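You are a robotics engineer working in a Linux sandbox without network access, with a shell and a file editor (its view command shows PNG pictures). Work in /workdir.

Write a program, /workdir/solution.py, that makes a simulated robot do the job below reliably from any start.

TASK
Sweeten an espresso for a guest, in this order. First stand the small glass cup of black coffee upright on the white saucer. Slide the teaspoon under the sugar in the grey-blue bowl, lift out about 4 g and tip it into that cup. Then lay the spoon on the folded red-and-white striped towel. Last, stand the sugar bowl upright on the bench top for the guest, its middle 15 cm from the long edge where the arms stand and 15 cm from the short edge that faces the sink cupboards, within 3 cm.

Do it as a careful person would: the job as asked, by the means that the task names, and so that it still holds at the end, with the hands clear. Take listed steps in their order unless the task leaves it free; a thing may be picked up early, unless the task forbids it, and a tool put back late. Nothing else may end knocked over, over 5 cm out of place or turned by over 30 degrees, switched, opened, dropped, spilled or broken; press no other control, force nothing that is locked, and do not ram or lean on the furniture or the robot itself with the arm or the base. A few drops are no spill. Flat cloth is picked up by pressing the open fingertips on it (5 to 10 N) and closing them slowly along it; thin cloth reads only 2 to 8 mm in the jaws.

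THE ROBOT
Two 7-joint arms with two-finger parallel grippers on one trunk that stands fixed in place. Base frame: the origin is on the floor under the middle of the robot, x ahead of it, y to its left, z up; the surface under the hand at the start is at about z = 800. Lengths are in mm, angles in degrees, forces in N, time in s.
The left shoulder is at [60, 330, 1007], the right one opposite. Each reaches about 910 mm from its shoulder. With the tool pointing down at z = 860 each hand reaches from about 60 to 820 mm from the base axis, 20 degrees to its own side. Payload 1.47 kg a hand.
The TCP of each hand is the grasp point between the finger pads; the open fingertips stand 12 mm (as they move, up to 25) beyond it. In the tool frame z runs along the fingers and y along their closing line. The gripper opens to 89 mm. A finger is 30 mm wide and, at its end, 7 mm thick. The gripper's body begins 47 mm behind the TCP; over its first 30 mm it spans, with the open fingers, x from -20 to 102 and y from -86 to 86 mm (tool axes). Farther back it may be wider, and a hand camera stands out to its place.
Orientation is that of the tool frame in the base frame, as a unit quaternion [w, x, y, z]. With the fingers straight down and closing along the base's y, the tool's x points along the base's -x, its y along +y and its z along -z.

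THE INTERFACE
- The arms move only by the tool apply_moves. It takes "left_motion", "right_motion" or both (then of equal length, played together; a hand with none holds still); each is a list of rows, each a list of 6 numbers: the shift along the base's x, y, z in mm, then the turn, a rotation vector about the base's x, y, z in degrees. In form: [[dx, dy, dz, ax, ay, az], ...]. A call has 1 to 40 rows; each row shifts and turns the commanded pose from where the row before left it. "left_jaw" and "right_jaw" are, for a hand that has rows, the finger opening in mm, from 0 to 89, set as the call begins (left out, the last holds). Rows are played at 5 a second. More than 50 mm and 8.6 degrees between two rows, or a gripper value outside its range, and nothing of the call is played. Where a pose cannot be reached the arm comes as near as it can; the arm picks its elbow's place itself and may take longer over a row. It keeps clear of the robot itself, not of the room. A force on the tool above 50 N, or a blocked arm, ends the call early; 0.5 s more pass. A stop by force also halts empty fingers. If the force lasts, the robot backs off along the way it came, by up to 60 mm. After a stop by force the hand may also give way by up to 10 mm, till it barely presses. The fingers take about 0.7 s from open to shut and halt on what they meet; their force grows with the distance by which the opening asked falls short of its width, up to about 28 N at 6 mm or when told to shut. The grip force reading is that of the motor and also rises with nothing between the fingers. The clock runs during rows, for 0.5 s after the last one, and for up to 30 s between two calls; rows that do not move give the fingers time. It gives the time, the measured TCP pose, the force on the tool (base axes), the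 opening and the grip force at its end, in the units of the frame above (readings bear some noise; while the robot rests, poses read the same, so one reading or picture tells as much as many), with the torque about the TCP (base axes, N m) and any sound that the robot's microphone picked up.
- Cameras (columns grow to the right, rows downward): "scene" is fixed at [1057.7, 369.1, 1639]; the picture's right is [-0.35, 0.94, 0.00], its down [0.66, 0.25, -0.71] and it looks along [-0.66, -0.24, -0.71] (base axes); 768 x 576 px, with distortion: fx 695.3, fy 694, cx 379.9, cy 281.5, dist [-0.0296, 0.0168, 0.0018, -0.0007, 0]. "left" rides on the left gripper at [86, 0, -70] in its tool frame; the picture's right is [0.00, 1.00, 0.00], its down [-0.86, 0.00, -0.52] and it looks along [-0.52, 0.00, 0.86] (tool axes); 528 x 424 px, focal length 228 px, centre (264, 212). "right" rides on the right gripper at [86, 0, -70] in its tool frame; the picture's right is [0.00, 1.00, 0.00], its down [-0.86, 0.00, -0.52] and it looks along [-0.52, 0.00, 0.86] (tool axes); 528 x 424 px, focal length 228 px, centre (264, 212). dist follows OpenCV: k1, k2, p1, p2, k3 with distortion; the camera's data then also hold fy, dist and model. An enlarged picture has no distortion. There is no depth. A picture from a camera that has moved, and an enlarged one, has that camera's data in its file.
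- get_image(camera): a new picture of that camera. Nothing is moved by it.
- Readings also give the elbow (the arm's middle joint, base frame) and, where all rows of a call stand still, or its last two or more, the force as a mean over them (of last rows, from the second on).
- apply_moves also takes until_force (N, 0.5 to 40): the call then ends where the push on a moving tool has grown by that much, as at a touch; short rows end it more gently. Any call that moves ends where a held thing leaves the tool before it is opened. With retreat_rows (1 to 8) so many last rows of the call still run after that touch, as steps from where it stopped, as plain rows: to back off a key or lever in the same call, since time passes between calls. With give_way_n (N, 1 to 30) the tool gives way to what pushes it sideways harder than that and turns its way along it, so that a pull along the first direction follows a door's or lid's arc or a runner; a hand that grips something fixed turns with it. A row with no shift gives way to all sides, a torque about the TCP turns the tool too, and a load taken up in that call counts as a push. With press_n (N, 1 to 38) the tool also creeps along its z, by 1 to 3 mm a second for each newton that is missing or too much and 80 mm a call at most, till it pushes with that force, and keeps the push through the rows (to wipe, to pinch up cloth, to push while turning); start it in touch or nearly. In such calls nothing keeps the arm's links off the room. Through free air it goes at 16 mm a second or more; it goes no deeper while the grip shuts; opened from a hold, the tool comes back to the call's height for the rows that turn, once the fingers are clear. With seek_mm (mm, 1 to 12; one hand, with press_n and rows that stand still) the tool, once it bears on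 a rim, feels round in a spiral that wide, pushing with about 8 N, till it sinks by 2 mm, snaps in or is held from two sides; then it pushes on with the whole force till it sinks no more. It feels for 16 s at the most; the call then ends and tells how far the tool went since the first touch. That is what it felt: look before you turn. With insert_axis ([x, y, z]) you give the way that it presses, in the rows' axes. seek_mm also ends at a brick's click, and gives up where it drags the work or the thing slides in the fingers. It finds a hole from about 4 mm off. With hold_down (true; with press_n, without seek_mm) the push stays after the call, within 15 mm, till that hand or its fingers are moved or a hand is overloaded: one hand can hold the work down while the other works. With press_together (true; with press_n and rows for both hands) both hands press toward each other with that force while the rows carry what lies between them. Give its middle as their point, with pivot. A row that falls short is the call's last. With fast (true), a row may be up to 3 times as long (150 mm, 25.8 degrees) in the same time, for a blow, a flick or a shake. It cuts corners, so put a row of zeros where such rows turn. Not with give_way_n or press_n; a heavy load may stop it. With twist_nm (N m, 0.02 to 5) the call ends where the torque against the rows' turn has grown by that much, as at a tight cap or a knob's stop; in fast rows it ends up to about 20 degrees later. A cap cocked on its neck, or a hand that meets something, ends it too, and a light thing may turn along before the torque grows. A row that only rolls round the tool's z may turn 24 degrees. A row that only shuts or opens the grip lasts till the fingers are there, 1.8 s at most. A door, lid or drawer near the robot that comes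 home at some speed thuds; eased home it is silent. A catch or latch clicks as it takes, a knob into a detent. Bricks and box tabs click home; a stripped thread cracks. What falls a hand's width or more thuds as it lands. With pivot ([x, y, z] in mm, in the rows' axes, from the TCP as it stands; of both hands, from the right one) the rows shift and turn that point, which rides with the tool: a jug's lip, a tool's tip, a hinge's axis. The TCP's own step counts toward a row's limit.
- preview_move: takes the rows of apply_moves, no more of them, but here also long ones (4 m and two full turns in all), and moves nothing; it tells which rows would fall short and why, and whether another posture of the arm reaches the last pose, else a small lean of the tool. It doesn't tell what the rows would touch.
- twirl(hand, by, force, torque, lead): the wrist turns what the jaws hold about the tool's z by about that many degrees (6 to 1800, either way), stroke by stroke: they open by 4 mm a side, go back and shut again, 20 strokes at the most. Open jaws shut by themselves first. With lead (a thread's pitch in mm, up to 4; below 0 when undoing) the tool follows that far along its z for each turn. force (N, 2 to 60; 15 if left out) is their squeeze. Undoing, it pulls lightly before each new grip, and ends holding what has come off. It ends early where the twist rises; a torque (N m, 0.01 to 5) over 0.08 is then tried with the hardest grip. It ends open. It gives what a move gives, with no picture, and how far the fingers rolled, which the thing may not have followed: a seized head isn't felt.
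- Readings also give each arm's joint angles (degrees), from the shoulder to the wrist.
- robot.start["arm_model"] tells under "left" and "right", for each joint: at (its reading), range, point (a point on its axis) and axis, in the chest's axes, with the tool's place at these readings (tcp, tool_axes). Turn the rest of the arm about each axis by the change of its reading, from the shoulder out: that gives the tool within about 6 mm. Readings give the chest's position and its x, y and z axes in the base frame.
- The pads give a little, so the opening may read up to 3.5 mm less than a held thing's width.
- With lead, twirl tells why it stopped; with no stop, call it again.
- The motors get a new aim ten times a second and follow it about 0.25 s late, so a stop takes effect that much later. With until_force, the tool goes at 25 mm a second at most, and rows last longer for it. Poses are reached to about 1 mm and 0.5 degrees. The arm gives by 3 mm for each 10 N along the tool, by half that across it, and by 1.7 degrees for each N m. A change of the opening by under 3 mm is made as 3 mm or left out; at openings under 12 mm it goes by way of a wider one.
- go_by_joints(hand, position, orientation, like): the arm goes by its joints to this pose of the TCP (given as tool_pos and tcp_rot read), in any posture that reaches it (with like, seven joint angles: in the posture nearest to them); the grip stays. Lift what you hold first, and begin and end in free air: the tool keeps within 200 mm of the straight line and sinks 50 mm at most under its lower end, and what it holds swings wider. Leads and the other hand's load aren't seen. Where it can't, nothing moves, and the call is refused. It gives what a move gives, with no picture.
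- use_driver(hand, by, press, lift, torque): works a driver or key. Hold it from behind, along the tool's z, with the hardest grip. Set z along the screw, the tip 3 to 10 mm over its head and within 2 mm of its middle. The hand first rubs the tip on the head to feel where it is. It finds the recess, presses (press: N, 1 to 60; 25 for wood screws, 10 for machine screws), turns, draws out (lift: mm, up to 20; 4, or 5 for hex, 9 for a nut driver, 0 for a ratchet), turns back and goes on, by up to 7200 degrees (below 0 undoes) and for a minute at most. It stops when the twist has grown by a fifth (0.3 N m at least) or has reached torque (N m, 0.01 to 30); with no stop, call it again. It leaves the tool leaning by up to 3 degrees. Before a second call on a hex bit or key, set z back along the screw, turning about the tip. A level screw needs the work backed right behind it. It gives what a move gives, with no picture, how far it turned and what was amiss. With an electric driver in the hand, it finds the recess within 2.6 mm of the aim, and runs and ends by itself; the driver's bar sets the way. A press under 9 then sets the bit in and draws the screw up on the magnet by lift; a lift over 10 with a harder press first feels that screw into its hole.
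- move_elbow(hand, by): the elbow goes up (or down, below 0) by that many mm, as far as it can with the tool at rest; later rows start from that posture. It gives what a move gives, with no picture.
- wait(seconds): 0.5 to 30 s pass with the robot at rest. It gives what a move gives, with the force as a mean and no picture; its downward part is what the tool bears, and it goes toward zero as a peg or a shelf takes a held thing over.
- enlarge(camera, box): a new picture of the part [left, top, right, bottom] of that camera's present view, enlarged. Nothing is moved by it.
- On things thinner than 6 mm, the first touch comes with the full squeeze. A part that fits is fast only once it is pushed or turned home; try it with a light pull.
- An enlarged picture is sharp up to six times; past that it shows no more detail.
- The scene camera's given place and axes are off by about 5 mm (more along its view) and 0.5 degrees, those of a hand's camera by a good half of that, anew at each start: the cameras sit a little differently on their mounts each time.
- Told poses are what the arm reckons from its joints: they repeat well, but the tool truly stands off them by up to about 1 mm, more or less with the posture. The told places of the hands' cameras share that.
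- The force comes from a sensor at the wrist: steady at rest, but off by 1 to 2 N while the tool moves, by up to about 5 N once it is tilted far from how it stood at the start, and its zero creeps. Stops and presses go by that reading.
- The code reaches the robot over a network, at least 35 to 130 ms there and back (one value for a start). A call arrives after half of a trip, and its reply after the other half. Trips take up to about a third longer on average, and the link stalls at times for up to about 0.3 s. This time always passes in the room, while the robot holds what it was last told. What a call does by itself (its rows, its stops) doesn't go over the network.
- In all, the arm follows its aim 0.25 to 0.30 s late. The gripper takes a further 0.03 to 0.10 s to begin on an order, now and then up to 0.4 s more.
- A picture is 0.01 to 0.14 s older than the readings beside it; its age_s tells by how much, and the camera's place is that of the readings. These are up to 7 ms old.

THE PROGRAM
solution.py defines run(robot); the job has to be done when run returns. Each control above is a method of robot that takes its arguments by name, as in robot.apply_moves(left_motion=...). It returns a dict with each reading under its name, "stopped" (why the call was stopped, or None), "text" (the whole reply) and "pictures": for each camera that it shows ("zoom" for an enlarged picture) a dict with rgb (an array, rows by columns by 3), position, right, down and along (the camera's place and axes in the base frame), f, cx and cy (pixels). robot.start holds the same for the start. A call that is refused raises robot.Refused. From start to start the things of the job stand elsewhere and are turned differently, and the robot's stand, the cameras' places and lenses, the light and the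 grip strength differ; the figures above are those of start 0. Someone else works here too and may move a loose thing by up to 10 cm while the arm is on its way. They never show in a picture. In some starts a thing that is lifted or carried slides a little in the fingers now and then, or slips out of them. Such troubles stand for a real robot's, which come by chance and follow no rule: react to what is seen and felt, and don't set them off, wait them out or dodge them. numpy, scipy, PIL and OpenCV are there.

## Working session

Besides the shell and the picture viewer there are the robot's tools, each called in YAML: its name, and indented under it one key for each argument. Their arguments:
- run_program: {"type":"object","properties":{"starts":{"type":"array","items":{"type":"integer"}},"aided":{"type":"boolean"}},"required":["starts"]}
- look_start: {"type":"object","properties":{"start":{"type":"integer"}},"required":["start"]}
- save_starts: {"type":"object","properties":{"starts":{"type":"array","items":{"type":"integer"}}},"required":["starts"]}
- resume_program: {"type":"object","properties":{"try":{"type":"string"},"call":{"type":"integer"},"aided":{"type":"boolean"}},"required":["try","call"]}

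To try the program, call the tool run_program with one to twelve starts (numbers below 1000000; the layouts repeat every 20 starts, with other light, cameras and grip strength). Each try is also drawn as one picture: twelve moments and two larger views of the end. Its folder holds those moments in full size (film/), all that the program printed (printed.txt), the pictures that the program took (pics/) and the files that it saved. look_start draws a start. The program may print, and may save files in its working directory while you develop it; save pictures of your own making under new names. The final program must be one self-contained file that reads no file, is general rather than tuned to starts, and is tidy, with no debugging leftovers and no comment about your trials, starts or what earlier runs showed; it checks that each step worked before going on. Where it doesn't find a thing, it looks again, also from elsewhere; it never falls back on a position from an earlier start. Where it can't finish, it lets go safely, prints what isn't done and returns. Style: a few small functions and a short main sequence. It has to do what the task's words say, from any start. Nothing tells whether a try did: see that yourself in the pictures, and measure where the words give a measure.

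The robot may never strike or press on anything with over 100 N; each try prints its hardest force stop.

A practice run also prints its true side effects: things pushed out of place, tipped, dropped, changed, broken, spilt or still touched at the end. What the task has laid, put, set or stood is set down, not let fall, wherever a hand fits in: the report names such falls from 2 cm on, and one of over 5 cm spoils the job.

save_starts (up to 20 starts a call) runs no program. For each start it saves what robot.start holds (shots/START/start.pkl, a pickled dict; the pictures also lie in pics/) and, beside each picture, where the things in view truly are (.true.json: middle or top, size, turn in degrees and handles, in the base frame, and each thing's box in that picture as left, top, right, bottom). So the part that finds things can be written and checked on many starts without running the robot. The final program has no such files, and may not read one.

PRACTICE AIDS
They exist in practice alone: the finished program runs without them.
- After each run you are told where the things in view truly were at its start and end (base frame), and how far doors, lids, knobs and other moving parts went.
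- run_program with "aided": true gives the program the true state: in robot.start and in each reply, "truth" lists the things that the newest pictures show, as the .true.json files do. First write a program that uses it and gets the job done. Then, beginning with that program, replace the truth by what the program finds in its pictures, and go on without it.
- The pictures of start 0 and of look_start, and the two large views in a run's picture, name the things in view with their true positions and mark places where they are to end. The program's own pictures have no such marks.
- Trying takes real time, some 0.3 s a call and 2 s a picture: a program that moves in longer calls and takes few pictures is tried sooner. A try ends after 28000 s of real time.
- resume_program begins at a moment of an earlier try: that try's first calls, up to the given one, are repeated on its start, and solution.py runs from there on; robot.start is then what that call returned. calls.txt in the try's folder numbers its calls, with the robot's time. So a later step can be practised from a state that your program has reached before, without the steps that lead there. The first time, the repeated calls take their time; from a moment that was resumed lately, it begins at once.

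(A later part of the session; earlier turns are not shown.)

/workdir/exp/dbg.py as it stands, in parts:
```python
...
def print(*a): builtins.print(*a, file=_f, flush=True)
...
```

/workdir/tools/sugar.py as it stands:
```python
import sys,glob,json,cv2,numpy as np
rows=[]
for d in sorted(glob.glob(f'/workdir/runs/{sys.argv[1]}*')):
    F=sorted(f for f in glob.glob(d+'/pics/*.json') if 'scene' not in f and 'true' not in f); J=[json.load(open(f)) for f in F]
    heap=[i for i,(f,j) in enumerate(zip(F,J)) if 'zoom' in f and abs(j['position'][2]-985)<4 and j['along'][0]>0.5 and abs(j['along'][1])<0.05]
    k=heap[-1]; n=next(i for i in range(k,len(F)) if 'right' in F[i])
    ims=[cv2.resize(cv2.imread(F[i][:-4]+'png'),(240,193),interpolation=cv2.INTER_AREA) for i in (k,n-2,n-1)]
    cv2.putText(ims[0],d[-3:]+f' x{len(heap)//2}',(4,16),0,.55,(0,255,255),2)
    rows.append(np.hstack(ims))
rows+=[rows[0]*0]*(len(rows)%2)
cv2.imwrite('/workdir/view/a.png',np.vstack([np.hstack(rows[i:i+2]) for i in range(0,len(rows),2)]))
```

```bash
cd /workdir && cmp solution.py exp/solution_final_v3a.py && python tools/sugar.py 055 && ls runs/055_start444 && python - <<'P'
import numpy as np
# start: cup mid, yaw, saucer, spoon, towel, bowl end, bowl start
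D={444:((416,229),51,(408,219),(654,27),(673,42),(480,-330),(450,-100)),
445:((519,143),-136,(526,150),(661,-262),(660,-260),(482,-281),(450,-50)),
446:((498,385),-125,(504,395),(664,-145),(665,-143),(482,-281),(450,-50)),
447:((427,377),-128,(433,385),(643,-89),(647,-90),(480,-278),(450,-50)),
448:((448,347),135,(455,337),(646,-136),(646,-136),(481,-282),(450,-50)),
449:((385,309),-81,(384,318),(627,-71),(619,-71),(430,-280),(400,-50)),
450:((361,452),89,(360,441),(601,-39),(602,-40),(428,-227),(400,0)),
451:((530,355),-122,(537,363),(691,-120),(690,-117),(528,-331),(500,-100)),
452:((444,316),-62,(438,326),(647,4),(645,1),(485,-226),(450,0)),
453:((451,385),138,(458,378),(644,-24),(642,-27),(486,-280),(450,-50)),
454:((359,215),90,(358,201),(605,-50),(600,-51),(425,-230),(400,0)),
455:((460,164),-93,(458,176),(679,-102),(676,-99),(531,-279),(500,-50))}
for k,(c,y,s,sp,t,b,b0) in D.items():
    ax=np.array(c)-13*np.array([np.cos(np.radians(y)),np.sin(np.radians(y))])
    print(k,'cup off %.1f'%np.linalg.norm(ax-s),'spoon off %.1f'%np.linalg.norm(np.subtract(sp,t)),'bowl off %.1f'%np.linalg.norm(np.subtract(b,b0)-(30,-230)))
P
```

```text
calls.txt
film
film.png
pics
printed.txt
solution.py
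444 cup off 0.2 spoon off 24.2 bowl off 0.0
445 cup off 3.1 spoon off 2.2 bowl off 2.2
446 cup off 1.6 spoon off 2.2 bowl off 2.2
447 cup off 3.0 spoon off 4.1 bowl off 2.0
448 cup off 2.3 spoon off 0.0 bowl off 2.2
449 cup off 4.0 spoon off 8.0 bowl off 0.0
450 cup off 2.1 spoon off 1.4 bowl off 3.6
451 cup off 3.0 spoon off 3.2 bowl off 2.2
452 cup off 1.5 spoon off 3.6 bowl off 6.4
453 cup off 3.2 spoon off 3.6 bowl off 6.0
454 cup off 1.4 spoon off 5.1 bowl off 5.0
455 cup off 2.9 spoon off 4.2 bowl off 1.4
```

View /workdir/view/a.png

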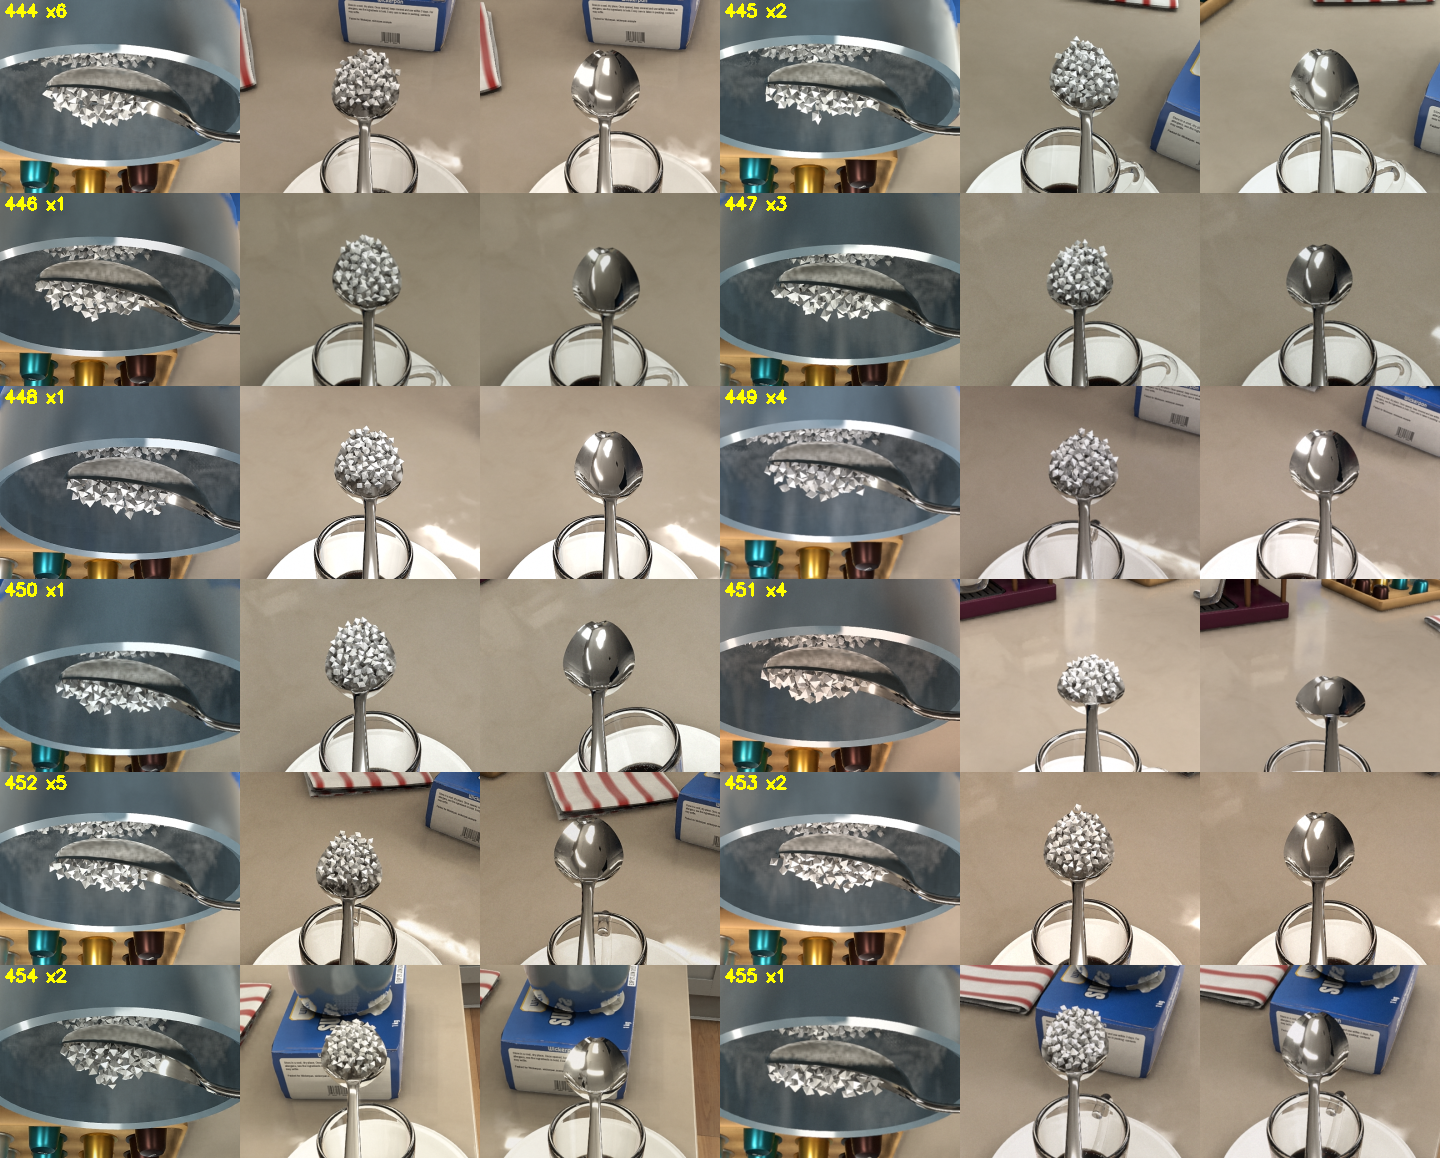

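View /workdir/runs/055_start447/film.png

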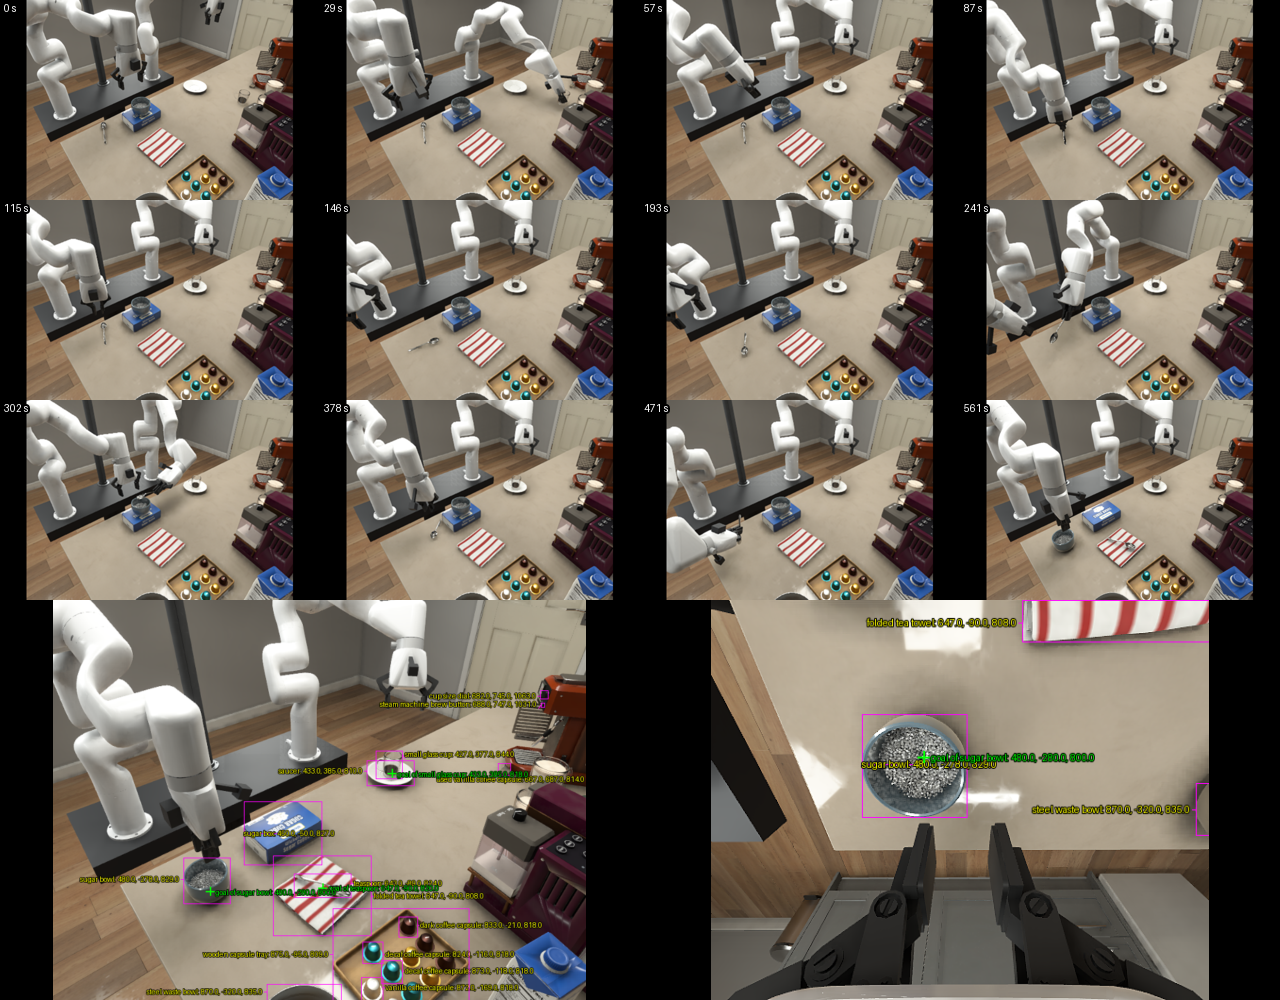

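run_program:
  starts: [456,457,458,459,460,461,462,463,464,465,466,467]
  aided: false

```text
start 456: the program ran to its end; ended at 254 s after 136 calls; force stops 0; side effects: none; picture: runs/056_start456/film.png
truly, at the start (base frame, mm): small glass cup middle [685.0, 419.0, 838.0], turned -139.0 degrees; saucer middle [508.0, 304.0, 810.0], turned -21.0 degrees; teaspoon middle [525.0, -318.0, 807.0], turned 104.0 degrees; sugar bowl middle [500.0, -100.0, 883.0], turned -90.0 degrees; folded tea towel middle [709.0, -118.0, 808.0], turned -137.0 degrees; coffee bench front top [520.0, 470.0, 800.0], turned -90.0 degrees; sugar box middle [500.0, -100.0, 827.0], turned -90.0 degrees; cup size dial middle [732.0, 695.0, 1063.0], turned to -50.0 degrees (shut -50.0, open 50.0); folding cup shelf middle [701.0, 779.0, 945.0], turned to 92.0 degrees (shut 0.0, open 92.0)
truly, at the end (base frame, mm): small glass cup middle [501.0, 294.0, 844.0], turned -136.0 degrees; saucer middle [508.0, 304.0, 810.0], turned -21.0 degrees; teaspoon middle [706.0, -119.0, 824.0], turned 18.0 degrees; sugar bowl middle [527.0, -330.0, 829.0], turned -89.0 degrees; folded tea towel middle [709.0, -117.0, 808.0], turned -137.0 degrees; coffee bench front top [520.0, 470.0, 800.0], turned -90.0 degrees; sugar box middle [500.0, -100.0, 827.0], turned -90.0 degrees; decaf coffee capsule middle [874.0, -166.0, 818.0], turned 55.0 degrees; steel waste bowl middle [920.0, -370.0, 835.0], turned -90.0 degrees; used dark coffee capsule middle [917.0, -351.0, 817.0], turned -90.0 degrees; used mild coffee capsule middle [924.0, -390.0, 817.0], turned -20.0 degrees; vanilla coffee capsule middle [922.0, -219.0, 818.0], turned 105.0 degrees; cup size dial middle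 [732.0, 695.0, 1063.0], turned to -50.0 degrees (shut -50.0, open 50.0); decaf coffee capsule middle [923.0, -168.0, 818.0], turned -180.0 degrees; used vanilla coffee capsule middle [717.0, 637.0, 814.0], turned -86.0 degrees; wooden capsule tray middle [925.0, -145.0, 809.0], turned -93.0 degrees
truly, parts that move: cup size dial turns from -50 (shut) to 50 (open) degrees: -50 at the start, -50 to -50 on the way, -50 at the end; folding cup shelf turns from 0 (shut) to 92 (open) degrees: 92 at the start, 92 to 92 on the way, 92 at the end; froth dial turns from -60 (shut) to 60 (open) degrees: 60 at the start, 60 to 60 on the way, 60 at the end; latte machine capsule lid turns from 0 (shut) to 85 (open) degrees: -0 at the start, -0 to -0 on the way, -0 at the end; steam machine capsule lid turns from 0 (shut) to 100 (open) degrees: -0 at the start, -0 to -0 on the way, -0 at the end
The job is done.

start 457: the program ran to its end; ended at 244 s after 129 calls; force stops 0; side effects: none; picture: runs/056_start457/film.png
truly, at the start (base frame, mm): small glass cup middle [667.0, 167.0, 838.0], turned -2.0 degrees; saucer middle [432.0, 170.0, 810.0], turned 143.0 degrees; teaspoon middle [336.0, -412.0, 807.0], turned -1.0 degrees; sugar bowl middle [400.0, -100.0, 883.0], turned -90.0 degrees; folded tea towel middle [610.0, -170.0, 808.0], turned 8.0 degrees; coffee bench front top [420.0, 470.0, 800.0], turned -90.0 degrees; cup size dial middle [632.0, 695.0, 1063.0], turned to -50.0 degrees (shut -50.0, open 50.0); steam machine brew button middle [638.0, 697.0, 1031.0], slid to -0.0 (shut 0.0, open 2.0); folding cup shelf middle [601.0, 778.0, 945.0], turned to 92.0 degrees (shut 0.0, open 92.0); sugar box middle [400.0, -100.0,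 827.0], turned -90.0 degrees; steam wand middle [671.0, 707.0, 940.0], turned to 0.0 degrees (shut 0.0, open 72.0); used vanilla coffee capsule middle [617.0, 637.0, 814.0], turned -86.0 degrees; steam machine drip tray middle [642.0, 733.0, 828.0], turned -55.0 degrees; double-wall glass mug middle [751.0, 634.0, 852.0], turned 56.0 degrees
truly, at the end (base frame, mm): small glass cup middle [444.0, 176.0, 844.0], turned 22.0 degrees; saucer middle [432.0, 170.0, 810.0], turned 143.0 degrees; teaspoon middle [609.0, -173.0, 824.0], turned 16.0 degrees; sugar bowl middle [426.0, -329.0, 829.0], turned -89.0 degrees; folded tea towel middle [610.0, -171.0, 808.0], turned 8.0 degrees; coffee bench front top [420.0, 470.0, 800.0], turned -90.0 degrees; sugar box middle [400.0, -100.0, 827.0], turned -90.0 degrees; decaf coffee capsule middle [774.0, -166.0, 818.0], turned 55.0 degrees; steel waste bowl middle [820.0, -370.0, 835.0], turned -90.0 degrees; used vanilla coffee capsule middle [617.0, 637.0, 814.0], turned -86.0 degrees; used dark coffee capsule middle [817.0, -351.0, 817.0], turned -90.0 degrees; double-wall glass mug middle [807.0, 413.0, 852.0], turned -6.0 degrees; vanilla coffee capsule middle [822.0, -219.0, 818.0], turned 105.0 degrees; decaf coffee capsule middle [823.0, -168.0, 818.0], turned -180.0 degrees; double-wall glass mug middle [751.0, 634.0, 852.0], turned 56.0 degrees; wooden capsule tray middle [825.0, -145.0, 809.0], turned -93.0 degrees
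truly, parts that move: cup size dial turns from -50 (shut) to 50 (open) degrees: -50 at the start, -50 to -50 on the way, -50 at the end; steam machine brew button slides from 0 (shut) to 2 (open) mm: -0 at the start, -0 to -0 on the way, -0 at the end; folding cup shelf turns from 0 (shut) to 92 (open) degrees: 92 at the start, 92 to 92 on the way, 92 at the end; steam wand turns from 0 (shut) to 72 (open) degrees: 0 at the start, 0 to 0 on the way, 0 at the end; milk spout turns from 0 (shut) to 75 (open) degrees: 0 at the start, 0 to 0 on the way, 0 at the end; froth dial turns from -60 (shut) to 60 (open) degrees: 60 at the start, 60 to 60 on the way, 60 at the end; latte machine capsule lid turns from 0 (shut) to 85 (open) degrees: -0 at the start, -0 to -0 on the way, -0 at the end; frother button slides from 0 (shut) to 2 (open) mm: -0 at the start, -0 to -0 on the way, -0 at the end
The job is done.

start 458: the program ran to its end; ended at 280 s after 146 calls; force stops 0; side effects: none; picture: runs/056_start458/film.png
truly, at the start (base frame, mm): small glass cup middle [624.0, 312.0, 838.0], turned 66.0 degrees; saucer middle [392.0, 178.0, 810.0], turned -98.0 degrees; teaspoon middle [525.0, -306.0, 807.0], turned 75.0 degrees; sugar bowl middle [450.0, -100.0, 883.0], turned -90.0 degrees; folded tea towel middle [676.0, -310.0, 808.0], turned 178.0 degrees; coffee bench front top [470.0, 470.0, 800.0], turned -90.0 degrees; cup size dial middle [682.0, 695.0, 1063.0], turned to -50.0 degrees (shut -50.0, open 50.0); steam machine brew button middle [688.0, 697.0, 1031.0], slid to -0.0 (shut 0.0, open 2.0); sugar box middle [450.0, -100.0, 827.0], turned -90.0 degrees; steam machine capsule lid middle [727.0, 757.0, 1105.0], turned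 to -0.0 degrees (shut 0.0, open 100.0); folding cup shelf middle [651.0, 778.0, 945.0], turned to 92.0 degrees (shut 0.0, open 92.0); steam wand middle [721.0, 707.0, 940.0], turned to 0.0 degrees (shut 0.0, open 72.0); used vanilla coffee capsule middle [667.0, 637.0, 814.0], turned -86.0 degrees; steam machine drip tray middle [692.0, 733.0, 828.0], turned -55.0 degrees; steam machine power switch middle [792.0, 732.0, 873.0], turned to 22.0 degrees (shut -22.0, open 22.0); steam espresso machine middle [814.0, 818.0, 956.0], turned -55.0 degrees
truly, at the end (base frame, mm): small glass cup middle [396.0, 191.0, 844.0], turned 71.0 degrees; saucer middle [392.0, 178.0, 810.0], turned -98.0 degrees; teaspoon middle [679.0, -310.0, 824.0], turned 2.0 degrees; sugar bowl middle [484.0, -330.0, 829.0], turned -90.0 degrees; folded tea towel middle [676.0, -310.0, 808.0], turned 178.0 degrees; coffee bench front top [470.0, 470.0, 800.0], turned -90.0 degrees; sugar box middle [450.0, -100.0, 827.0], turned -90.0 degrees; decaf coffee capsule middle [824.0, -166.0, 818.0], turned 55.0 degrees; steel waste bowl middle [870.0, -370.0, 835.0], turned -90.0 degrees; used dark coffee capsule middle [867.0, -351.0, 817.0], turned -90.0 degrees; used mild coffee capsule middle [874.0, -390.0, 817.0], turned -20.0 degrees; cup size dial middle [682.0, 695.0, 1063.0], turned to -50.0 degrees (shut -50.0, open 50.0); steam machine brew button middle [688.0, 697.0, 1031.0], slid to -0.0 (shut 0.0, open 2.0); vanilla coffee capsule middle [872.0, -219.0, 818.0], turned 105.0 degrees; used vanilla coffee capsule middle [667.0, 637.0, 814.0], turned -86.0 degrees; decaf coffee capsule middle [873.0, -168.0, 818.0], turned -180.0 degrees
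truly, parts that move: cup size dial turns from -50 (shut) to 50 (open) degrees: -50 at the start, -50 to -50 on the way, -50 at the end; steam machine brew button slides from 0 (shut) to 2 (open) mm: -0 at the start, -0 to -0 on the way, -0 at the end; steam machine capsule lid turns from 0 (shut) to 100 (open) degrees: -0 at the start, -0 to -0 on the way, -0 at the end; folding cup shelf turns from 0 (shut) to 92 (open) degrees: 92 at the start, 92 to 92 on the way, 92 at the end; steam wand turns from 0 (shut) to 72 (open) degrees: 0 at the start, 0 to 0 on the way, 0 at the end; steam machine power switch turns from -22 (shut) to 22 (open) degrees: 22 at the start, 22 to 22 on the way, 22 at the end; milk spout turns from 0 (shut) to 75 (open) degrees: 0 at the start, 0 to 0 on the way, 0 at the end; froth dial turns from -60 (shut) to 60 (open) degrees: 60 at the start, 60 to 60 on the way, 60 at the end
The job is done.

start 459: the program ran to its end; ended at 266 s after 150 calls; force stops 0; side effects: none; picture: runs/056_start459/film.png
truly, at the start (base frame, mm): small glass cup middle [602.0, 416.0, 838.0], turned -116.0 degrees; saucer middle [443.0, 208.0, 810.0], turned 138.0 degrees; teaspoon middle [581.0, -218.0, 807.0], turned -42.0 degrees; sugar bowl middle [450.0, -50.0, 883.0], turned -90.0 degrees; folded tea towel middle [675.0, -8.0, 808.0], turned 26.0 degrees; coffee bench front top [470.0, 520.0, 800.0], turned -90.0 degrees; sugar box middle [450.0, -50.0, 827.0], turned -90.0 degrees; folding cup shelf middle [651.0, 828.0, 945.0], turned to 92.0 degrees (shut 0.0, open 92.0); used vanilla coffee capsule middle [667.0, 687.0, 814.0], turned -86.0 degrees; steam wand middle [721.0, 757.0, 940.0], turned to 0.0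 degrees (shut 0.0, open 72.0)
truly, at the end (base frame, mm): small glass cup middle [437.0, 197.0, 844.0], turned -115.0 degrees; saucer middle [443.0, 208.0, 810.0], turned 138.0 degrees; teaspoon middle [674.0, -10.0, 824.0], turned 27.0 degrees; sugar bowl middle [486.0, -280.0, 829.0], turned -92.0 degrees; folded tea towel middle [675.0, -8.0, 808.0], turned 27.0 degrees; coffee bench front top [470.0, 520.0, 800.0], turned -90.0 degrees; sugar box middle [450.0, -50.0, 827.0], turned -90.0 degrees; decaf coffee capsule middle [824.0, -116.0, 818.0], turned 55.0 degrees; steel waste bowl middle [870.0, -320.0, 835.0], turned -90.0 degrees; vanilla coffee capsule middle [872.0, -169.0, 818.0], turned 105.0 degrees; decaf coffee capsule middle [873.0, -118.0, 818.0], turned -180.0 degrees; wooden capsule tray middle [875.0, -95.0, 809.0], turned -93.0 degrees; dark coffee capsule middle [833.0, -21.0, 818.0], turned -38.0 degrees; vanilla coffee capsule middle [918.0, -169.0, 818.0], turned -101.0 degrees; mild coffee capsule middle [877.0, -69.0, 818.0], turned 104.0 degrees; used vanilla coffee capsule middle [667.0, 687.0, 814.0], turned -86.0 degrees
truly, parts that move: folding cup shelf turns from 0 (shut) to 92 (open) degrees: 92 at the start, 92 to 92 on the way, 92 at the end; steam wand turns from 0 (shut) to 72 (open) degrees: 0 at the start, 0 to 0 on the way, 0 at the end; froth dial turns from -60 (shut) to 60 (open) degrees: 60 at the start, 60 to 60 on the way, 60 at the end; latte machine capsule lid turns from 0 (shut) to 85 (open) degrees: -0 at the start, -0 to -0 on the way, -0 at the end; long coffee button slides from 0 (shut) to 2 (open) mm: -0 at the start, -0 to -0 on the way, -0 at the end; latte button slides from 0 (shut) to 2 (open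) mm: -0 at the start, -0 to -0 on the way, -0 at the end
The spoon slipped out of the left hand.
The job is done.

start 460: the program ran to its end; ended at 327 s after 180 calls; force stops 0; side effects: none; picture: runs/056_start460/film.png
truly, at the start (base frame, mm): small glass cup middle [565.0, 483.0, 838.0], turned 179.0 degrees; saucer middle [457.0, 331.0, 810.0], turned 73.0 degrees; teaspoon middle [334.0, -188.0, 807.0], turned -165.0 degrees; sugar bowl middle [400.0, -50.0, 883.0], turned -90.0 degrees; folded tea towel middle [604.0, -31.0, 808.0], turned -61.0 degrees; coffee bench front top [420.0, 520.0, 800.0], turned -90.0 degrees; sugar box middle [400.0, -50.0, 827.0], turned -90.0 degrees; froth dial middle [842.0, 186.0, 1029.0], turned to 60.0 degrees (shut -60.0, open 60.0)
truly, at the end (base frame, mm): small glass cup middle [450.0, 340.0, 844.0], turned 128.0 degrees; saucer middle [457.0, 331.0, 810.0], turned 73.0 degrees; teaspoon middle [607.0, -30.0, 824.0], turned 24.0 degrees; sugar bowl middle [423.0, -280.0, 829.0], turned -90.0 degrees; folded tea towel middle [604.0, -31.0, 808.0], turned -61.0 degrees; coffee bench front top [420.0, 520.0, 800.0], turned -90.0 degrees; sugar box middle [400.0, -50.0, 827.0], turned -90.0 degrees; decaf coffee capsule middle [774.0, -116.0, 818.0], turned 55.0 degrees; steel waste bowl middle [820.0, -320.0, 835.0], turned -90.0 degrees; used dark coffee capsule middle [817.0, -301.0, 817.0], turned -90.0 degrees; vanilla coffee capsule middle [822.0, -169.0, 818.0], turned 105.0 degrees; double-wall glass mug middle [807.0, 463.0, 852.0], turned -6.0 degrees; used vanilla coffee capsule middle [617.0, 687.0, 814.0], turned -86.0 degrees; decaf coffee capsule middle [823.0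, -118.0, 818.0], turned -180.0 degrees; wooden capsule tray middle [825.0, -95.0, 809.0], turned -93.0 degrees; dark coffee capsule middle [783.0, -21.0, 818.0], turned -38.0 degrees
truly, parts that move: froth dial turns from -60 (shut) to 60 (open) degrees: 60 at the start, 60 to 60 on the way, 60 at the end; latte machine capsule lid turns from 0 (shut) to 85 (open) degrees: -0 at the start, -0 to -0 on the way, -0 at the end; frother button slides from 0 (shut) to 2 (open) mm: -0 at the start, -0 to -0 on the way, -0 at the end; espresso button slides from 0 (shut) to 2 (open) mm: -0 at the start, -0 to -0 on the way, -0 at the end; steam wand turns from 0 (shut) to 72 (open) degrees: 0 at the start, 0 to 0 on the way, 0 at the end; folding cup shelf turns from 0 (shut) to 92 (open) degrees: 92 at the start, 92 to 92 on the way, 92 at the end
The spoon slipped out of the right hand.
The job is done.

start 461: the program ran to its end; ended at 329 s after 192 calls; force stops 0; side effects: none; picture: runs/056_start461/film.png
truly, at the start (base frame, mm): small glass cup middle [655.0, 415.0, 838.0], turned 42.0 degrees; saucer middle [492.0, 102.0, 810.0], turned -170.0 degrees; teaspoon middle [419.0, -369.0, 807.0], turned 37.0 degrees; sugar bowl middle [450.0, -100.0, 883.0], turned -90.0 degrees; folded tea towel middle [653.0, -144.0, 808.0], turned 61.0 degrees; coffee bench front top [470.0, 470.0, 800.0], turned -90.0 degrees; sugar box middle [450.0, -100.0, 827.0], turned -90.0 degrees; cup size dial middle [682.0, 695.0, 1063.0], turned to -50.0 degrees (shut -50.0, open 50.0); folding cup shelf middle [651.0, 778.0, 945.0], turned to 92.0 degrees (shut 0.0, open 92.0); steam wand middle [721.0, 707.0, 940.0], turned to 0.0 degrees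 (shut 0.0, open 72.0); steam machine capsule lid middle [727.0, 757.0, 1105.0], turned to -0.0 degrees (shut 0.0, open 100.0); used vanilla coffee capsule middle [667.0, 637.0, 814.0], turned -86.0 degrees; steam machine drip tray middle [692.0, 733.0, 828.0], turned -55.0 degrees; steam machine power switch middle [792.0, 732.0, 873.0], turned to 22.0 degrees (shut -22.0, open 22.0); double-wall glass mug middle [801.0, 634.0, 852.0], turned 56.0 degrees; steam espresso machine middle [814.0, 818.0, 956.0], turned -55.0 degrees
truly, at the end (base frame, mm): small glass cup middle [502.0, 109.0, 844.0], turned 39.0 degrees; saucer middle [492.0, 102.0, 810.0], turned -170.0 degrees; teaspoon middle [651.0, -147.0, 824.0], turned 18.0 degrees; sugar bowl middle [480.0, -329.0, 829.0], turned -86.0 degrees; folded tea towel middle [653.0, -144.0, 808.0], turned 61.0 degrees; coffee bench front top [470.0, 470.0, 800.0], turned -90.0 degrees; sugar box middle [450.0, -100.0, 827.0], turned -90.0 degrees; decaf coffee capsule middle [824.0, -166.0, 818.0], turned 55.0 degrees; steel waste bowl middle [870.0, -370.0, 835.0], turned -90.0 degrees; used dark coffee capsule middle [867.0, -351.0, 817.0], turned -90.0 degrees; cup size dial middle [682.0, 695.0, 1063.0], turned to -50.0 degrees (shut -50.0, open 50.0); used mild coffee capsule middle [874.0, -390.0, 817.0], turned -20.0 degrees; vanilla coffee capsule middle [872.0, -219.0, 818.0], turned 105.0 degrees; used vanilla coffee capsule middle [667.0, 637.0, 814.0], turned -86.0 degrees; decaf coffee capsule middle [873.0, -168.0, 818.0], turned -180.0 degrees; wooden capsule tray middle [875.0, -145.0, 809.0], turned -93.0 degrees
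truly, parts that move: cup size dial turns from -50 (shut) to 50 (open) degrees: -50 at the start, -50 to -50 on the way, -50 at the end; folding cup shelf turns from 0 (shut) to 92 (open) degrees: 92 at the start, 92 to 92 on the way, 92 at the end; steam wand turns from 0 (shut) to 72 (open) degrees: 0 at the start, 0 to 0 on the way, 0 at the end; steam machine capsule lid turns from 0 (shut) to 100 (open) degrees: -0 at the start, -0 to -0 on the way, -0 at the end; steam machine power switch turns from -22 (shut) to 22 (open) degrees: 22 at the start, 22 to 22 on the way, 22 at the end; milk spout turns from 0 (shut) to 75 (open) degrees: 0 at the start, 0 to 0 on the way, 0 at the end; froth dial turns from -60 (shut) to 60 (open) degrees: 60 at the start, 60 to 60 on the way, 60 at the end; latte machine capsule lid turns from 0 (shut) to 85 (open) degrees: -0 at the start, -0 to -0 on the way, -0 at the end
The cup has slid in the left hand.
The spoon slipped out of the right hand.
The job is done.

start 462: the program ran to its end; ended at 234 s after 129 calls; force stops 0; side effects: none; picture: runs/056_start462/film.png
truly, at the start (base frame, mm): small glass cup middle [771.0, 165.0, 838.0], turned 20.0 degrees; saucer middle [475.0, 120.0, 810.0], turned 160.0 degrees; teaspoon middle [591.0, -328.0, 807.0], turned -25.0 degrees; sugar bowl middle [500.0, -100.0, 883.0], turned -90.0 degrees; folded tea towel middle [720.0, -138.0, 808.0], turned 177.0 degrees; coffee bench front top [520.0, 470.0, 800.0], turned -90.0 degrees; sugar box middle [500.0, -100.0, 827.0], turned -90.0 degrees; cup size dial middle [732.0, 695.0, 1063.0], turned to -50.0 degrees (shut -50.0, open 50.0); folding cup shelf middle [701.0, 779.0, 945.0], turned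 to 92.0 degrees (shut 0.0, open 92.0); used vanilla coffee capsule middle [717.0, 637.0, 814.0], turned -86.0 degrees; steam wand middle [771.0, 708.0, 940.0], turned to 0.0 degrees (shut 0.0, open 72.0)
truly, at the end (base frame, mm): small glass cup middle [487.0, 122.0, 844.0], turned 22.0 degrees; saucer middle [475.0, 120.0, 810.0], turned 160.0 degrees; teaspoon middle [720.0, -134.0, 824.0], turned 17.0 degrees; sugar bowl middle [533.0, -326.0, 829.0], turned -91.0 degrees; folded tea towel middle [720.0, -138.0, 808.0], turned 177.0 degrees; coffee bench front top [520.0, 470.0, 800.0], turned -90.0 degrees; sugar box middle [500.0, -100.0, 827.0], turned -90.0 degrees; decaf coffee capsule middle [874.0, -166.0, 818.0], turned 55.0 degrees; steel waste bowl middle [920.0, -370.0, 835.0], turned -90.0 degrees; used dark coffee capsule middle [917.0, -351.0, 817.0], turned -90.0 degrees; used mild coffee capsule middle [924.0, -390.0, 817.0], turned -20.0 degrees; vanilla coffee capsule middle [922.0, -219.0, 818.0], turned 105.0 degrees; decaf coffee capsule middle [923.0, -168.0, 818.0], turned -180.0 degrees; cup size dial middle [732.0, 695.0, 1063.0], turned to -50.0 degrees (shut -50.0, open 50.0); wooden capsule tray middle [925.0, -145.0, 809.0], turned -93.0 degrees; dark coffee capsule middle [883.0, -71.0, 818.0], turned -38.0 degrees
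truly, parts that move: cup size dial turns from -50 (shut) to 50 (open) degrees: -50 at the start, -50 to -50 on the way, -50 at the end; folding cup shelf turns from 0 (shut) to 92 (open) degrees: 92 at the start, 92 to 92 on the way, 92 at the end; steam wand turns from 0 (shut) to 72 (open) degrees: 0 at the start, 0 to 0 on the way, 0 at the end; milk spout turns from 0 (shut) to 75 (open) degrees: 0 at the start, 0 to 0 on the way, 0 at the end; froth dial turns from -60 (shut) to 60 (open) degrees: 60 at the start, 60 to 60 on the way, 60 at the end; latte machine capsule lid turns from 0 (shut) to 85 (open) degrees: -0 at the start, -0 to -0 on the way, -0 at the end; long coffee button slides from 0 (shut) to 2 (open) mm: -0 at the start, -0 to -0 on the way, -0 at the end; latte button slides from 0 (shut) to 2 (open) mm: -0 at the start, -0 to -0 on the way, -0 at the end
The job is done.

start 463: the program ran to its end; ended at 333 s after 173 calls; force stops 0; side effects: none; picture: runs/056_start463/film.png
truly, at the start (base frame, mm): small glass cup middle [757.0, 427.0, 838.0], turned 67.0 degrees; saucer middle [519.0, 310.0, 810.0], turned 59.0 degrees; teaspoon middle [577.0, -353.0, 807.0], turned 29.0 degrees; sugar bowl middle [500.0, -100.0, 883.0], turned -90.0 degrees; folded tea towel middle [718.0, -115.0, 808.0], turned 28.0 degrees; coffee bench front top [520.0, 470.0, 800.0], turned -90.0 degrees; sugar box middle [500.0, -100.0, 827.0], turned -90.0 degrees; folding cup shelf middle [701.0, 778.0, 945.0], turned to 92.0 degrees (shut 0.0, open 92.0)
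truly, at the end (base frame, mm): small glass cup middle [526.0, 321.0, 844.0], turned 64.0 degrees; saucer middle [519.0, 310.0, 810.0], turned 59.0 degrees; teaspoon middle [722.0, -117.0, 824.0], turned 18.0 degrees; sugar bowl middle [531.0, -330.0, 829.0], turned -91.0 degrees; folded tea towel middle [718.0, -115.0, 808.0], turned 29.0 degrees; coffee bench front top [520.0, 470.0, 800.0], turned -90.0 degrees; sugar box middle [500.0, -100.0, 827.0], turned -90.0 degrees; decaf coffee capsule middle [874.0, -166.0, 818.0], turned 55.0 degrees; steel waste bowl middle [920.0, -370.0, 835.0], turned -90.0 degrees; used mild coffee capsule middle [924.0, -390.0, 817.0], turned -20.0 degrees; vanilla coffee capsule middle [922.0, -219.0, 818.0], turned 105.0 degrees; decaf coffee capsule middle [923.0, -168.0, 818.0], turned -180.0 degrees; wooden capsule tray middle [925.0, -145.0, 809.0], turned -93.0 degrees; dark coffee capsule middle [883.0, -71.0, 818.0], turned -38.0 degrees; used vanilla coffee capsule middle [717.0, 637.0, 814.0], turned -86.0 degrees; vanilla coffee capsule middle [968.0, -219.0, 818.0], turned -101.0 degrees
truly, parts that move: folding cup shelf turns from 0 (shut) to 92 (open) degrees: 92 at the start, 92 to 92 on the way, 92 at the end; milk spout turns from 0 (shut) to 75 (open) degrees: 0 at the start, 0 to 0 on the way, 0 at the end; froth dial turns from -60 (shut) to 60 (open) degrees: 60 at the start, 60 to 60 on the way, 60 at the end; frother button slides from 0 (shut) to 2 (open) mm: -0 at the start, -0 to -0 on the way, -0 at the end; latte machine capsule lid turns from 0 (shut) to 85 (open) degrees: -0 at the start, -0 to -0 on the way, -0 at the end
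The job is done.

start 464: the program ran to its end; ended at 247 s after 135 calls; force stops 0; side effects: none; picture: runs/056_start464/film.png
truly, at the start (base frame, mm): small glass cup middle [615.0, 347.0, 838.0], turned 23.0 degrees; saucer middle [408.0, 219.0, 810.0], turned -77.0 degrees; teaspoon middle [435.0, -428.0, 807.0], turned 114.0 degrees; sugar bowl middle [450.0, -100.0, 883.0], turned -90.0 degrees; folded tea towel middle [673.0, 42.0, 808.0], turned 29.0 degrees; coffee bench front top [470.0, 470.0, 800.0], turned -90.0 degrees; sugar box middle [450.0, -100.0, 827.0], turned -90.0 degrees
truly, at the end (base frame, mm): small glass cup middle [417.0, 230.0, 844.0], turned 51.0 degrees; saucer middle [408.0, 219.0, 810.0], turned -77.0 degrees; teaspoon middle [652.0, 28.0, 823.0], turned 31.0 degrees; sugar bowl middle [483.0, -328.0, 829.0], turned -90.0 degrees; folded tea towel middle [673.0, 41.0, 808.0], turned 29.0 degrees; coffee bench front top [470.0, 470.0, 800.0], turned -90.0 degrees; sugar box middle [450.0, -100.0, 827.0], turned -90.0 degrees; decaf coffee capsule middle [824.0, -166.0, 818.0], turned 55.0 degrees; steel waste bowl middle [870.0, -370.0, 835.0], turned -90.0 degrees; used dark coffee capsule middle [867.0, -351.0, 817.0], turned -90.0 degrees; used mild coffee capsule middle [874.0, -390.0, 817.0], turned -20.0 degrees; vanilla coffee capsule middle [872.0, -219.0, 818.0], turned 105.0 degrees; used vanilla coffee capsule middle [667.0, 637.0, 814.0], turned -86.0 degrees; decaf coffee capsule middle [873.0, -168.0, 818.0], turned -180.0 degrees; wooden capsule tray middle [875.0, -145.0, 809.0], turned -93.0 degrees; dark coffee capsule middle [833.0, -71.0, 818.0], turned -38.0 degrees
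truly, parts that move: milk spout turns from 0 (shut) to 75 (open) degrees: 0 at the start, 0 to 0 on the way, 0 at the end; froth dial turns from -60 (shut) to 60 (open) degrees: 60 at the start, 60 to 60 on the way, 60 at the end; latte machine capsule lid turns from 0 (shut) to 85 (open) degrees: -0 at the start, -0 to -0 on the way, -0 at the end
The job is done.

start 465: the program ran to its end; ended at 277 s after 153 calls; force stops 0; side effects: none; picture: runs/056_start465/film.png
truly, at the start (base frame, mm): small glass cup middle [638.0, 425.0, 838.0], turned -84.0 degrees; saucer middle [526.0, 150.0, 810.0], turned 82.0 degrees; teaspoon middle [442.0, -181.0, 807.0], turned -164.0 degrees; sugar bowl middle [450.0, -50.0, 883.0], turned -90.0 degrees; folded tea towel middle [660.0, -259.0, 808.0], turned 24.0 degrees; coffee bench front top [470.0, 520.0, 800.0], turned -90.0 degrees; sugar box middle [450.0, -50.0, 827.0], turned -90.0 degrees; cup size dial middle [682.0, 745.0, 1063.0], turned to -50.0 degrees (shut -50.0, open 50.0); steam machine brew button middle [688.0, 747.0, 1031.0], slid to -0.0 (shut 0.0, open 2.0); folding cup shelf middle [651.0, 828.0, 945.0], turned to 92.0 degrees (shut 0.0, open 92.0); steam machine capsule lid middle [727.0, 807.0, 1105.0], turned to -0.0 degrees (shut 0.0, open 100.0)
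truly, at the end (base frame, mm): small glass cup middle [518.0, 142.0, 844.0], turned -135.0 degrees; saucer middle [526.0, 150.0, 810.0], turned 82.0 degrees; teaspoon middle [665.0, -261.0, 824.0], turned 7.0 degrees; sugar bowl middle [484.0, -280.0, 829.0], turned -92.0 degrees; folded tea towel middle [660.0, -258.0, 808.0], turned 24.0 degrees; coffee bench front top [470.0, 520.0, 800.0], turned -90.0 degrees; sugar box middle [450.0, -50.0, 827.0], turned -90.0 degrees; steel waste bowl middle [870.0, -320.0, 835.0], turned -90.0 degrees; decaf coffee capsule middle [824.0, -116.0, 818.0], turned 55.0 degrees; used dark coffee capsule middle [867.0, -301.0, 817.0], turned -90.0 degrees; used mild coffee capsule middle [874.0, -340.0, 817.0], turned -20.0 degrees; vanilla coffee capsule middle [872.0, -169.0, 818.0], turned 105.0 degrees; decaf coffee capsule middle [873.0, -118.0, 818.0], turned -180.0 degrees; cup size dial middle [682.0, 745.0, 1063.0], turned to -50.0 degrees (shut -50.0, open 50.0); wooden capsule tray middle [875.0, -95.0, 809.0], turned -93.0 degrees; dark coffee capsule middle [833.0, -21.0, 818.0], turned -38.0 degrees
truly, parts that move: cup size dial turns from -50 (shut) to 50 (open) degrees: -50 at the start, -50 to -50 on the way, -50 at the end; steam machine brew button slides from 0 (shut) to 2 (open) mm: -0 at the start, -0 to -0 on the way, -0 at the end; folding cup shelf turns from 0 (shut) to 92 (open) degrees: 92 at the start, 92 to 92 on the way, 92 at the end; steam machine capsule lid turns from 0 (shut) to 100 (open) degrees: -0 at the start, -0 to -0 on the way, -0 at the end; froth dial turns from -60 (shut) to 60 (open) degrees: 60 at the start, 60 to 60 on the way, 60 at the end; latte machine capsule lid turns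 from 0 (shut) to 85 (open) degrees: -0 at the start, -0 to -0 on the way, -0 at the end; espresso button slides from 0 (shut) to 2 (open) mm: -0 at the start, -0 to -0 on the way, -0 at the end; long coffee button slides from 0 (shut) to 2 (open) mm: -0 at the start, -0 to -0 on the way, -0 at the end
The job is done.

start 466: the program ran to its end; ended at 241 s after 129 calls; force stops 0; side effects: none; picture: runs/056_start466/film.png
truly, at the start (base frame, mm): small glass cup middle [674.0, 202.0, 838.0], turned -161.0 degrees; saucer middle [504.0, 395.0, 810.0], turned -171.0 degrees; teaspoon middle [445.0, -350.0, 807.0], turned -55.0 degrees; sugar bowl middle [450.0, -50.0, 883.0], turned -90.0 degrees; folded tea towel middle [665.0, -143.0, 808.0], turned 9.0 degrees; coffee bench front top [470.0, 520.0, 800.0], turned -90.0 degrees; cup size dial middle [682.0, 745.0, 1063.0], turned to -50.0 degrees (shut -50.0, open 50.0); steam machine brew button middle [688.0, 747.0, 1031.0], slid to -0.0 (shut 0.0, open 2.0); folding cup shelf middle [651.0, 829.0, 945.0], turned to 92.0 degrees (shut 0.0, open 92.0); steam wand middle [721.0, 758.0, 940.0], turned to 0.0 degrees (shut 0.0, open 72.0); used vanilla coffee capsule middle [667.0, 687.0, 814.0], turned -86.0 degrees; sugar box middle [450.0, -50.0, 827.0], turned -90.0 degrees; steam machine drip tray middle [692.0, 783.0, 828.0], turned -55.0 degrees; double-wall glass mug middle [801.0, 684.0, 852.0], turned 56.0 degrees; steam machine power switch middle [792.0, 782.0, 873.0], turned to 22.0 degrees (shut -22.0, open 22.0); steam espresso machine middle [814.0, 868.0, 956.0], turned -55.0 degrees
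truly, at the end (base frame, mm): small glass cup middle [499.0, 383.0, 844.0], turned -126.0 degrees; saucer middle [504.0, 395.0, 810.0], turned -171.0 degrees; teaspoon middle [665.0, -141.0, 824.0], turned 18.0 degrees; sugar bowl middle [480.0, -275.0, 829.0], turned -91.0 degrees; folded tea towel middle [665.0, -143.0, 808.0], turned 9.0 degrees; coffee bench front top [470.0, 520.0, 800.0], turned -90.0 degrees; sugar box middle [450.0, -50.0, 827.0], turned -90.0 degrees; decaf coffee capsule middle [824.0, -116.0, 818.0], turned 55.0 degrees; steel waste bowl middle [870.0, -320.0, 835.0], turned -90.0 degrees; used dark coffee capsule middle [867.0, -301.0, 817.0], turned -90.0 degrees; vanilla coffee capsule middle [872.0, -169.0, 818.0], turned 105.0 degrees; decaf coffee capsule middle [873.0, -118.0, 818.0], turned -180.0 degrees; cup size dial middle [682.0, 745.0, 1063.0], turned to -50.0 degrees (shut -50.0, open 50.0); wooden capsule tray middle [875.0, -95.0, 809.0], turned -93.0 degrees; dark coffee capsule middle [833.0, -21.0, 818.0], turned -38.0 degrees; steam machine brew button middle [688.0, 747.0, 1031.0], slid to -0.0 (shut 0.0, open 2.0)
truly, parts that move: cup size dial turns from -50 (shut) to 50 (open) degrees: -50 at the start, -50 to -50 on the way, -50 at the end; steam machine brew button slides from 0 (shut) to 2 (open) mm: -0 at the start, -0 to -0 on the way, -0 at the end; folding cup shelf turns from 0 (shut) to 92 (open) degrees: 92 at the start, 92 to 92 on the way, 92 at the end; steam wand turns from 0 (shut) to 72 (open) degrees: 0 at the start, 0 to 0 on the way, 0 at the end; steam machine power switch turns from -22 (shut) to 22 (open) degrees: 22 at the start, 22 to 22 on the way, 22 at the end; froth dial turns from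 -60 (shut) to 60 (open) degrees: 60 at the start, 60 to 60 on the way, 60 at the end; latte machine capsule lid turns from 0 (shut) to 85 (open) degrees: -0 at the start, -0 to -0 on the way, -0 at the end; espresso button slides from 0 (shut) to 2 (open) mm: -0 at the start, -0 to -0 on the way, -0 at the end
The job is done.

start 467: the program ran to its end; ended at 257 s after 135 calls; force stops 0; side effects: none; picture: runs/056_start467/film.png
truly, at the start (base frame, mm): small glass cup middle [700.0, 472.0, 838.0], turned -160.0 degrees; saucer middle [433.0, 385.0, 810.0], turned 20.0 degrees; teaspoon middle [412.0, -246.0, 807.0], turned 156.0 degrees; sugar bowl middle [450.0, -50.0, 883.0], turned -90.0 degrees; folded tea towel middle [647.0, -90.0, 808.0], turned 5.0 degrees; coffee bench front top [470.0, 520.0, 800.0], turned -90.0 degrees; sugar box middle [450.0, -50.0, 827.0], turned -90.0 degrees; cup size dial middle [682.0, 745.0, 1063.0], turned to -50.0 degrees (shut -50.0, open 50.0); steam machine brew button middle [688.0, 747.0, 1031.0], slid to -0.0 (shut 0.0, open 2.0); folding cup shelf middle [651.0, 828.0, 945.0], turned to 92.0 degrees (shut 0.0, open 92.0)
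truly, at the end (base frame, mm): small glass cup middle [425.0, 376.0, 844.0], turned -121.0 degrees; saucer middle [433.0, 385.0, 810.0], turned 20.0 degrees; teaspoon middle [652.0, -88.0, 824.0], turned 22.0 degrees; sugar bowl middle [484.0, -277.0, 829.0], turned -90.0 degrees; folded tea towel middle [647.0, -90.0, 808.0], turned 5.0 degrees; coffee bench front top [470.0, 520.0, 800.0], turned -90.0 degrees; sugar box middle [450.0, -50.0, 827.0], turned -90.0 degrees; decaf coffee capsule middle [824.0, -116.0, 818.0], turned 55.0 degrees; steel waste bowl middle [870.0, -320.0, 835.0], turned -90.0 degrees; vanilla coffee capsule middle [872.0, -169.0, 818.0], turned 105.0 degrees; decaf coffee capsule middle [873.0, -118.0, 818.0], turned -180.0 degrees; cup size dial middle [682.0, 745.0, 1063.0], turned to -50.0 degrees (shut -50.0, open 50.0); wooden capsule tray middle [875.0, -95.0, 809.0], turned -93.0 degrees; dark coffee capsule middle [833.0, -21.0, 818.0], turned -38.0 degrees; steam machine brew button middle [688.0, 747.0, 1031.0], slid to -0.0 (shut 0.0, open 2.0); mild coffee capsule middle [877.0, -69.0, 818.0], turned 104.0 degrees
truly, parts that move: cup size dial turns from -50 (shut) to 50 (open) degrees: -50 at the start, -50 to -50 on the way, -50 at the end; steam machine brew button slides from 0 (shut) to 2 (open) mm: -0 at the start, -0 to -0 on the way, -0 at the end; folding cup shelf turns from 0 (shut) to 92 (open) degrees: 92 at the start, 92 to 92 on the way, 92 at the end; froth dial turns from -60 (shut) to 60 (open) degrees: 60 at the start, 60 to 60 on the way, 60 at the end; latte machine capsule lid turns from 0 (shut) to 85 (open) degrees: -0 at the start, -0 to -0 on the way, -0 at the end; espresso button slides from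 0 (shut) to 2 (open) mm: -0 at the start, -0 to -0 on the way, -0 at the end; long coffee button slides from 0 (shut) to 2 (open) mm: -0 at the start, -0 to -0 on the way, -0 at the end; latte button slides from 0 (shut) to 2 (open) mm: -0 at the start, -0 to -0 on the way, -0 at the end
The job is done.
```

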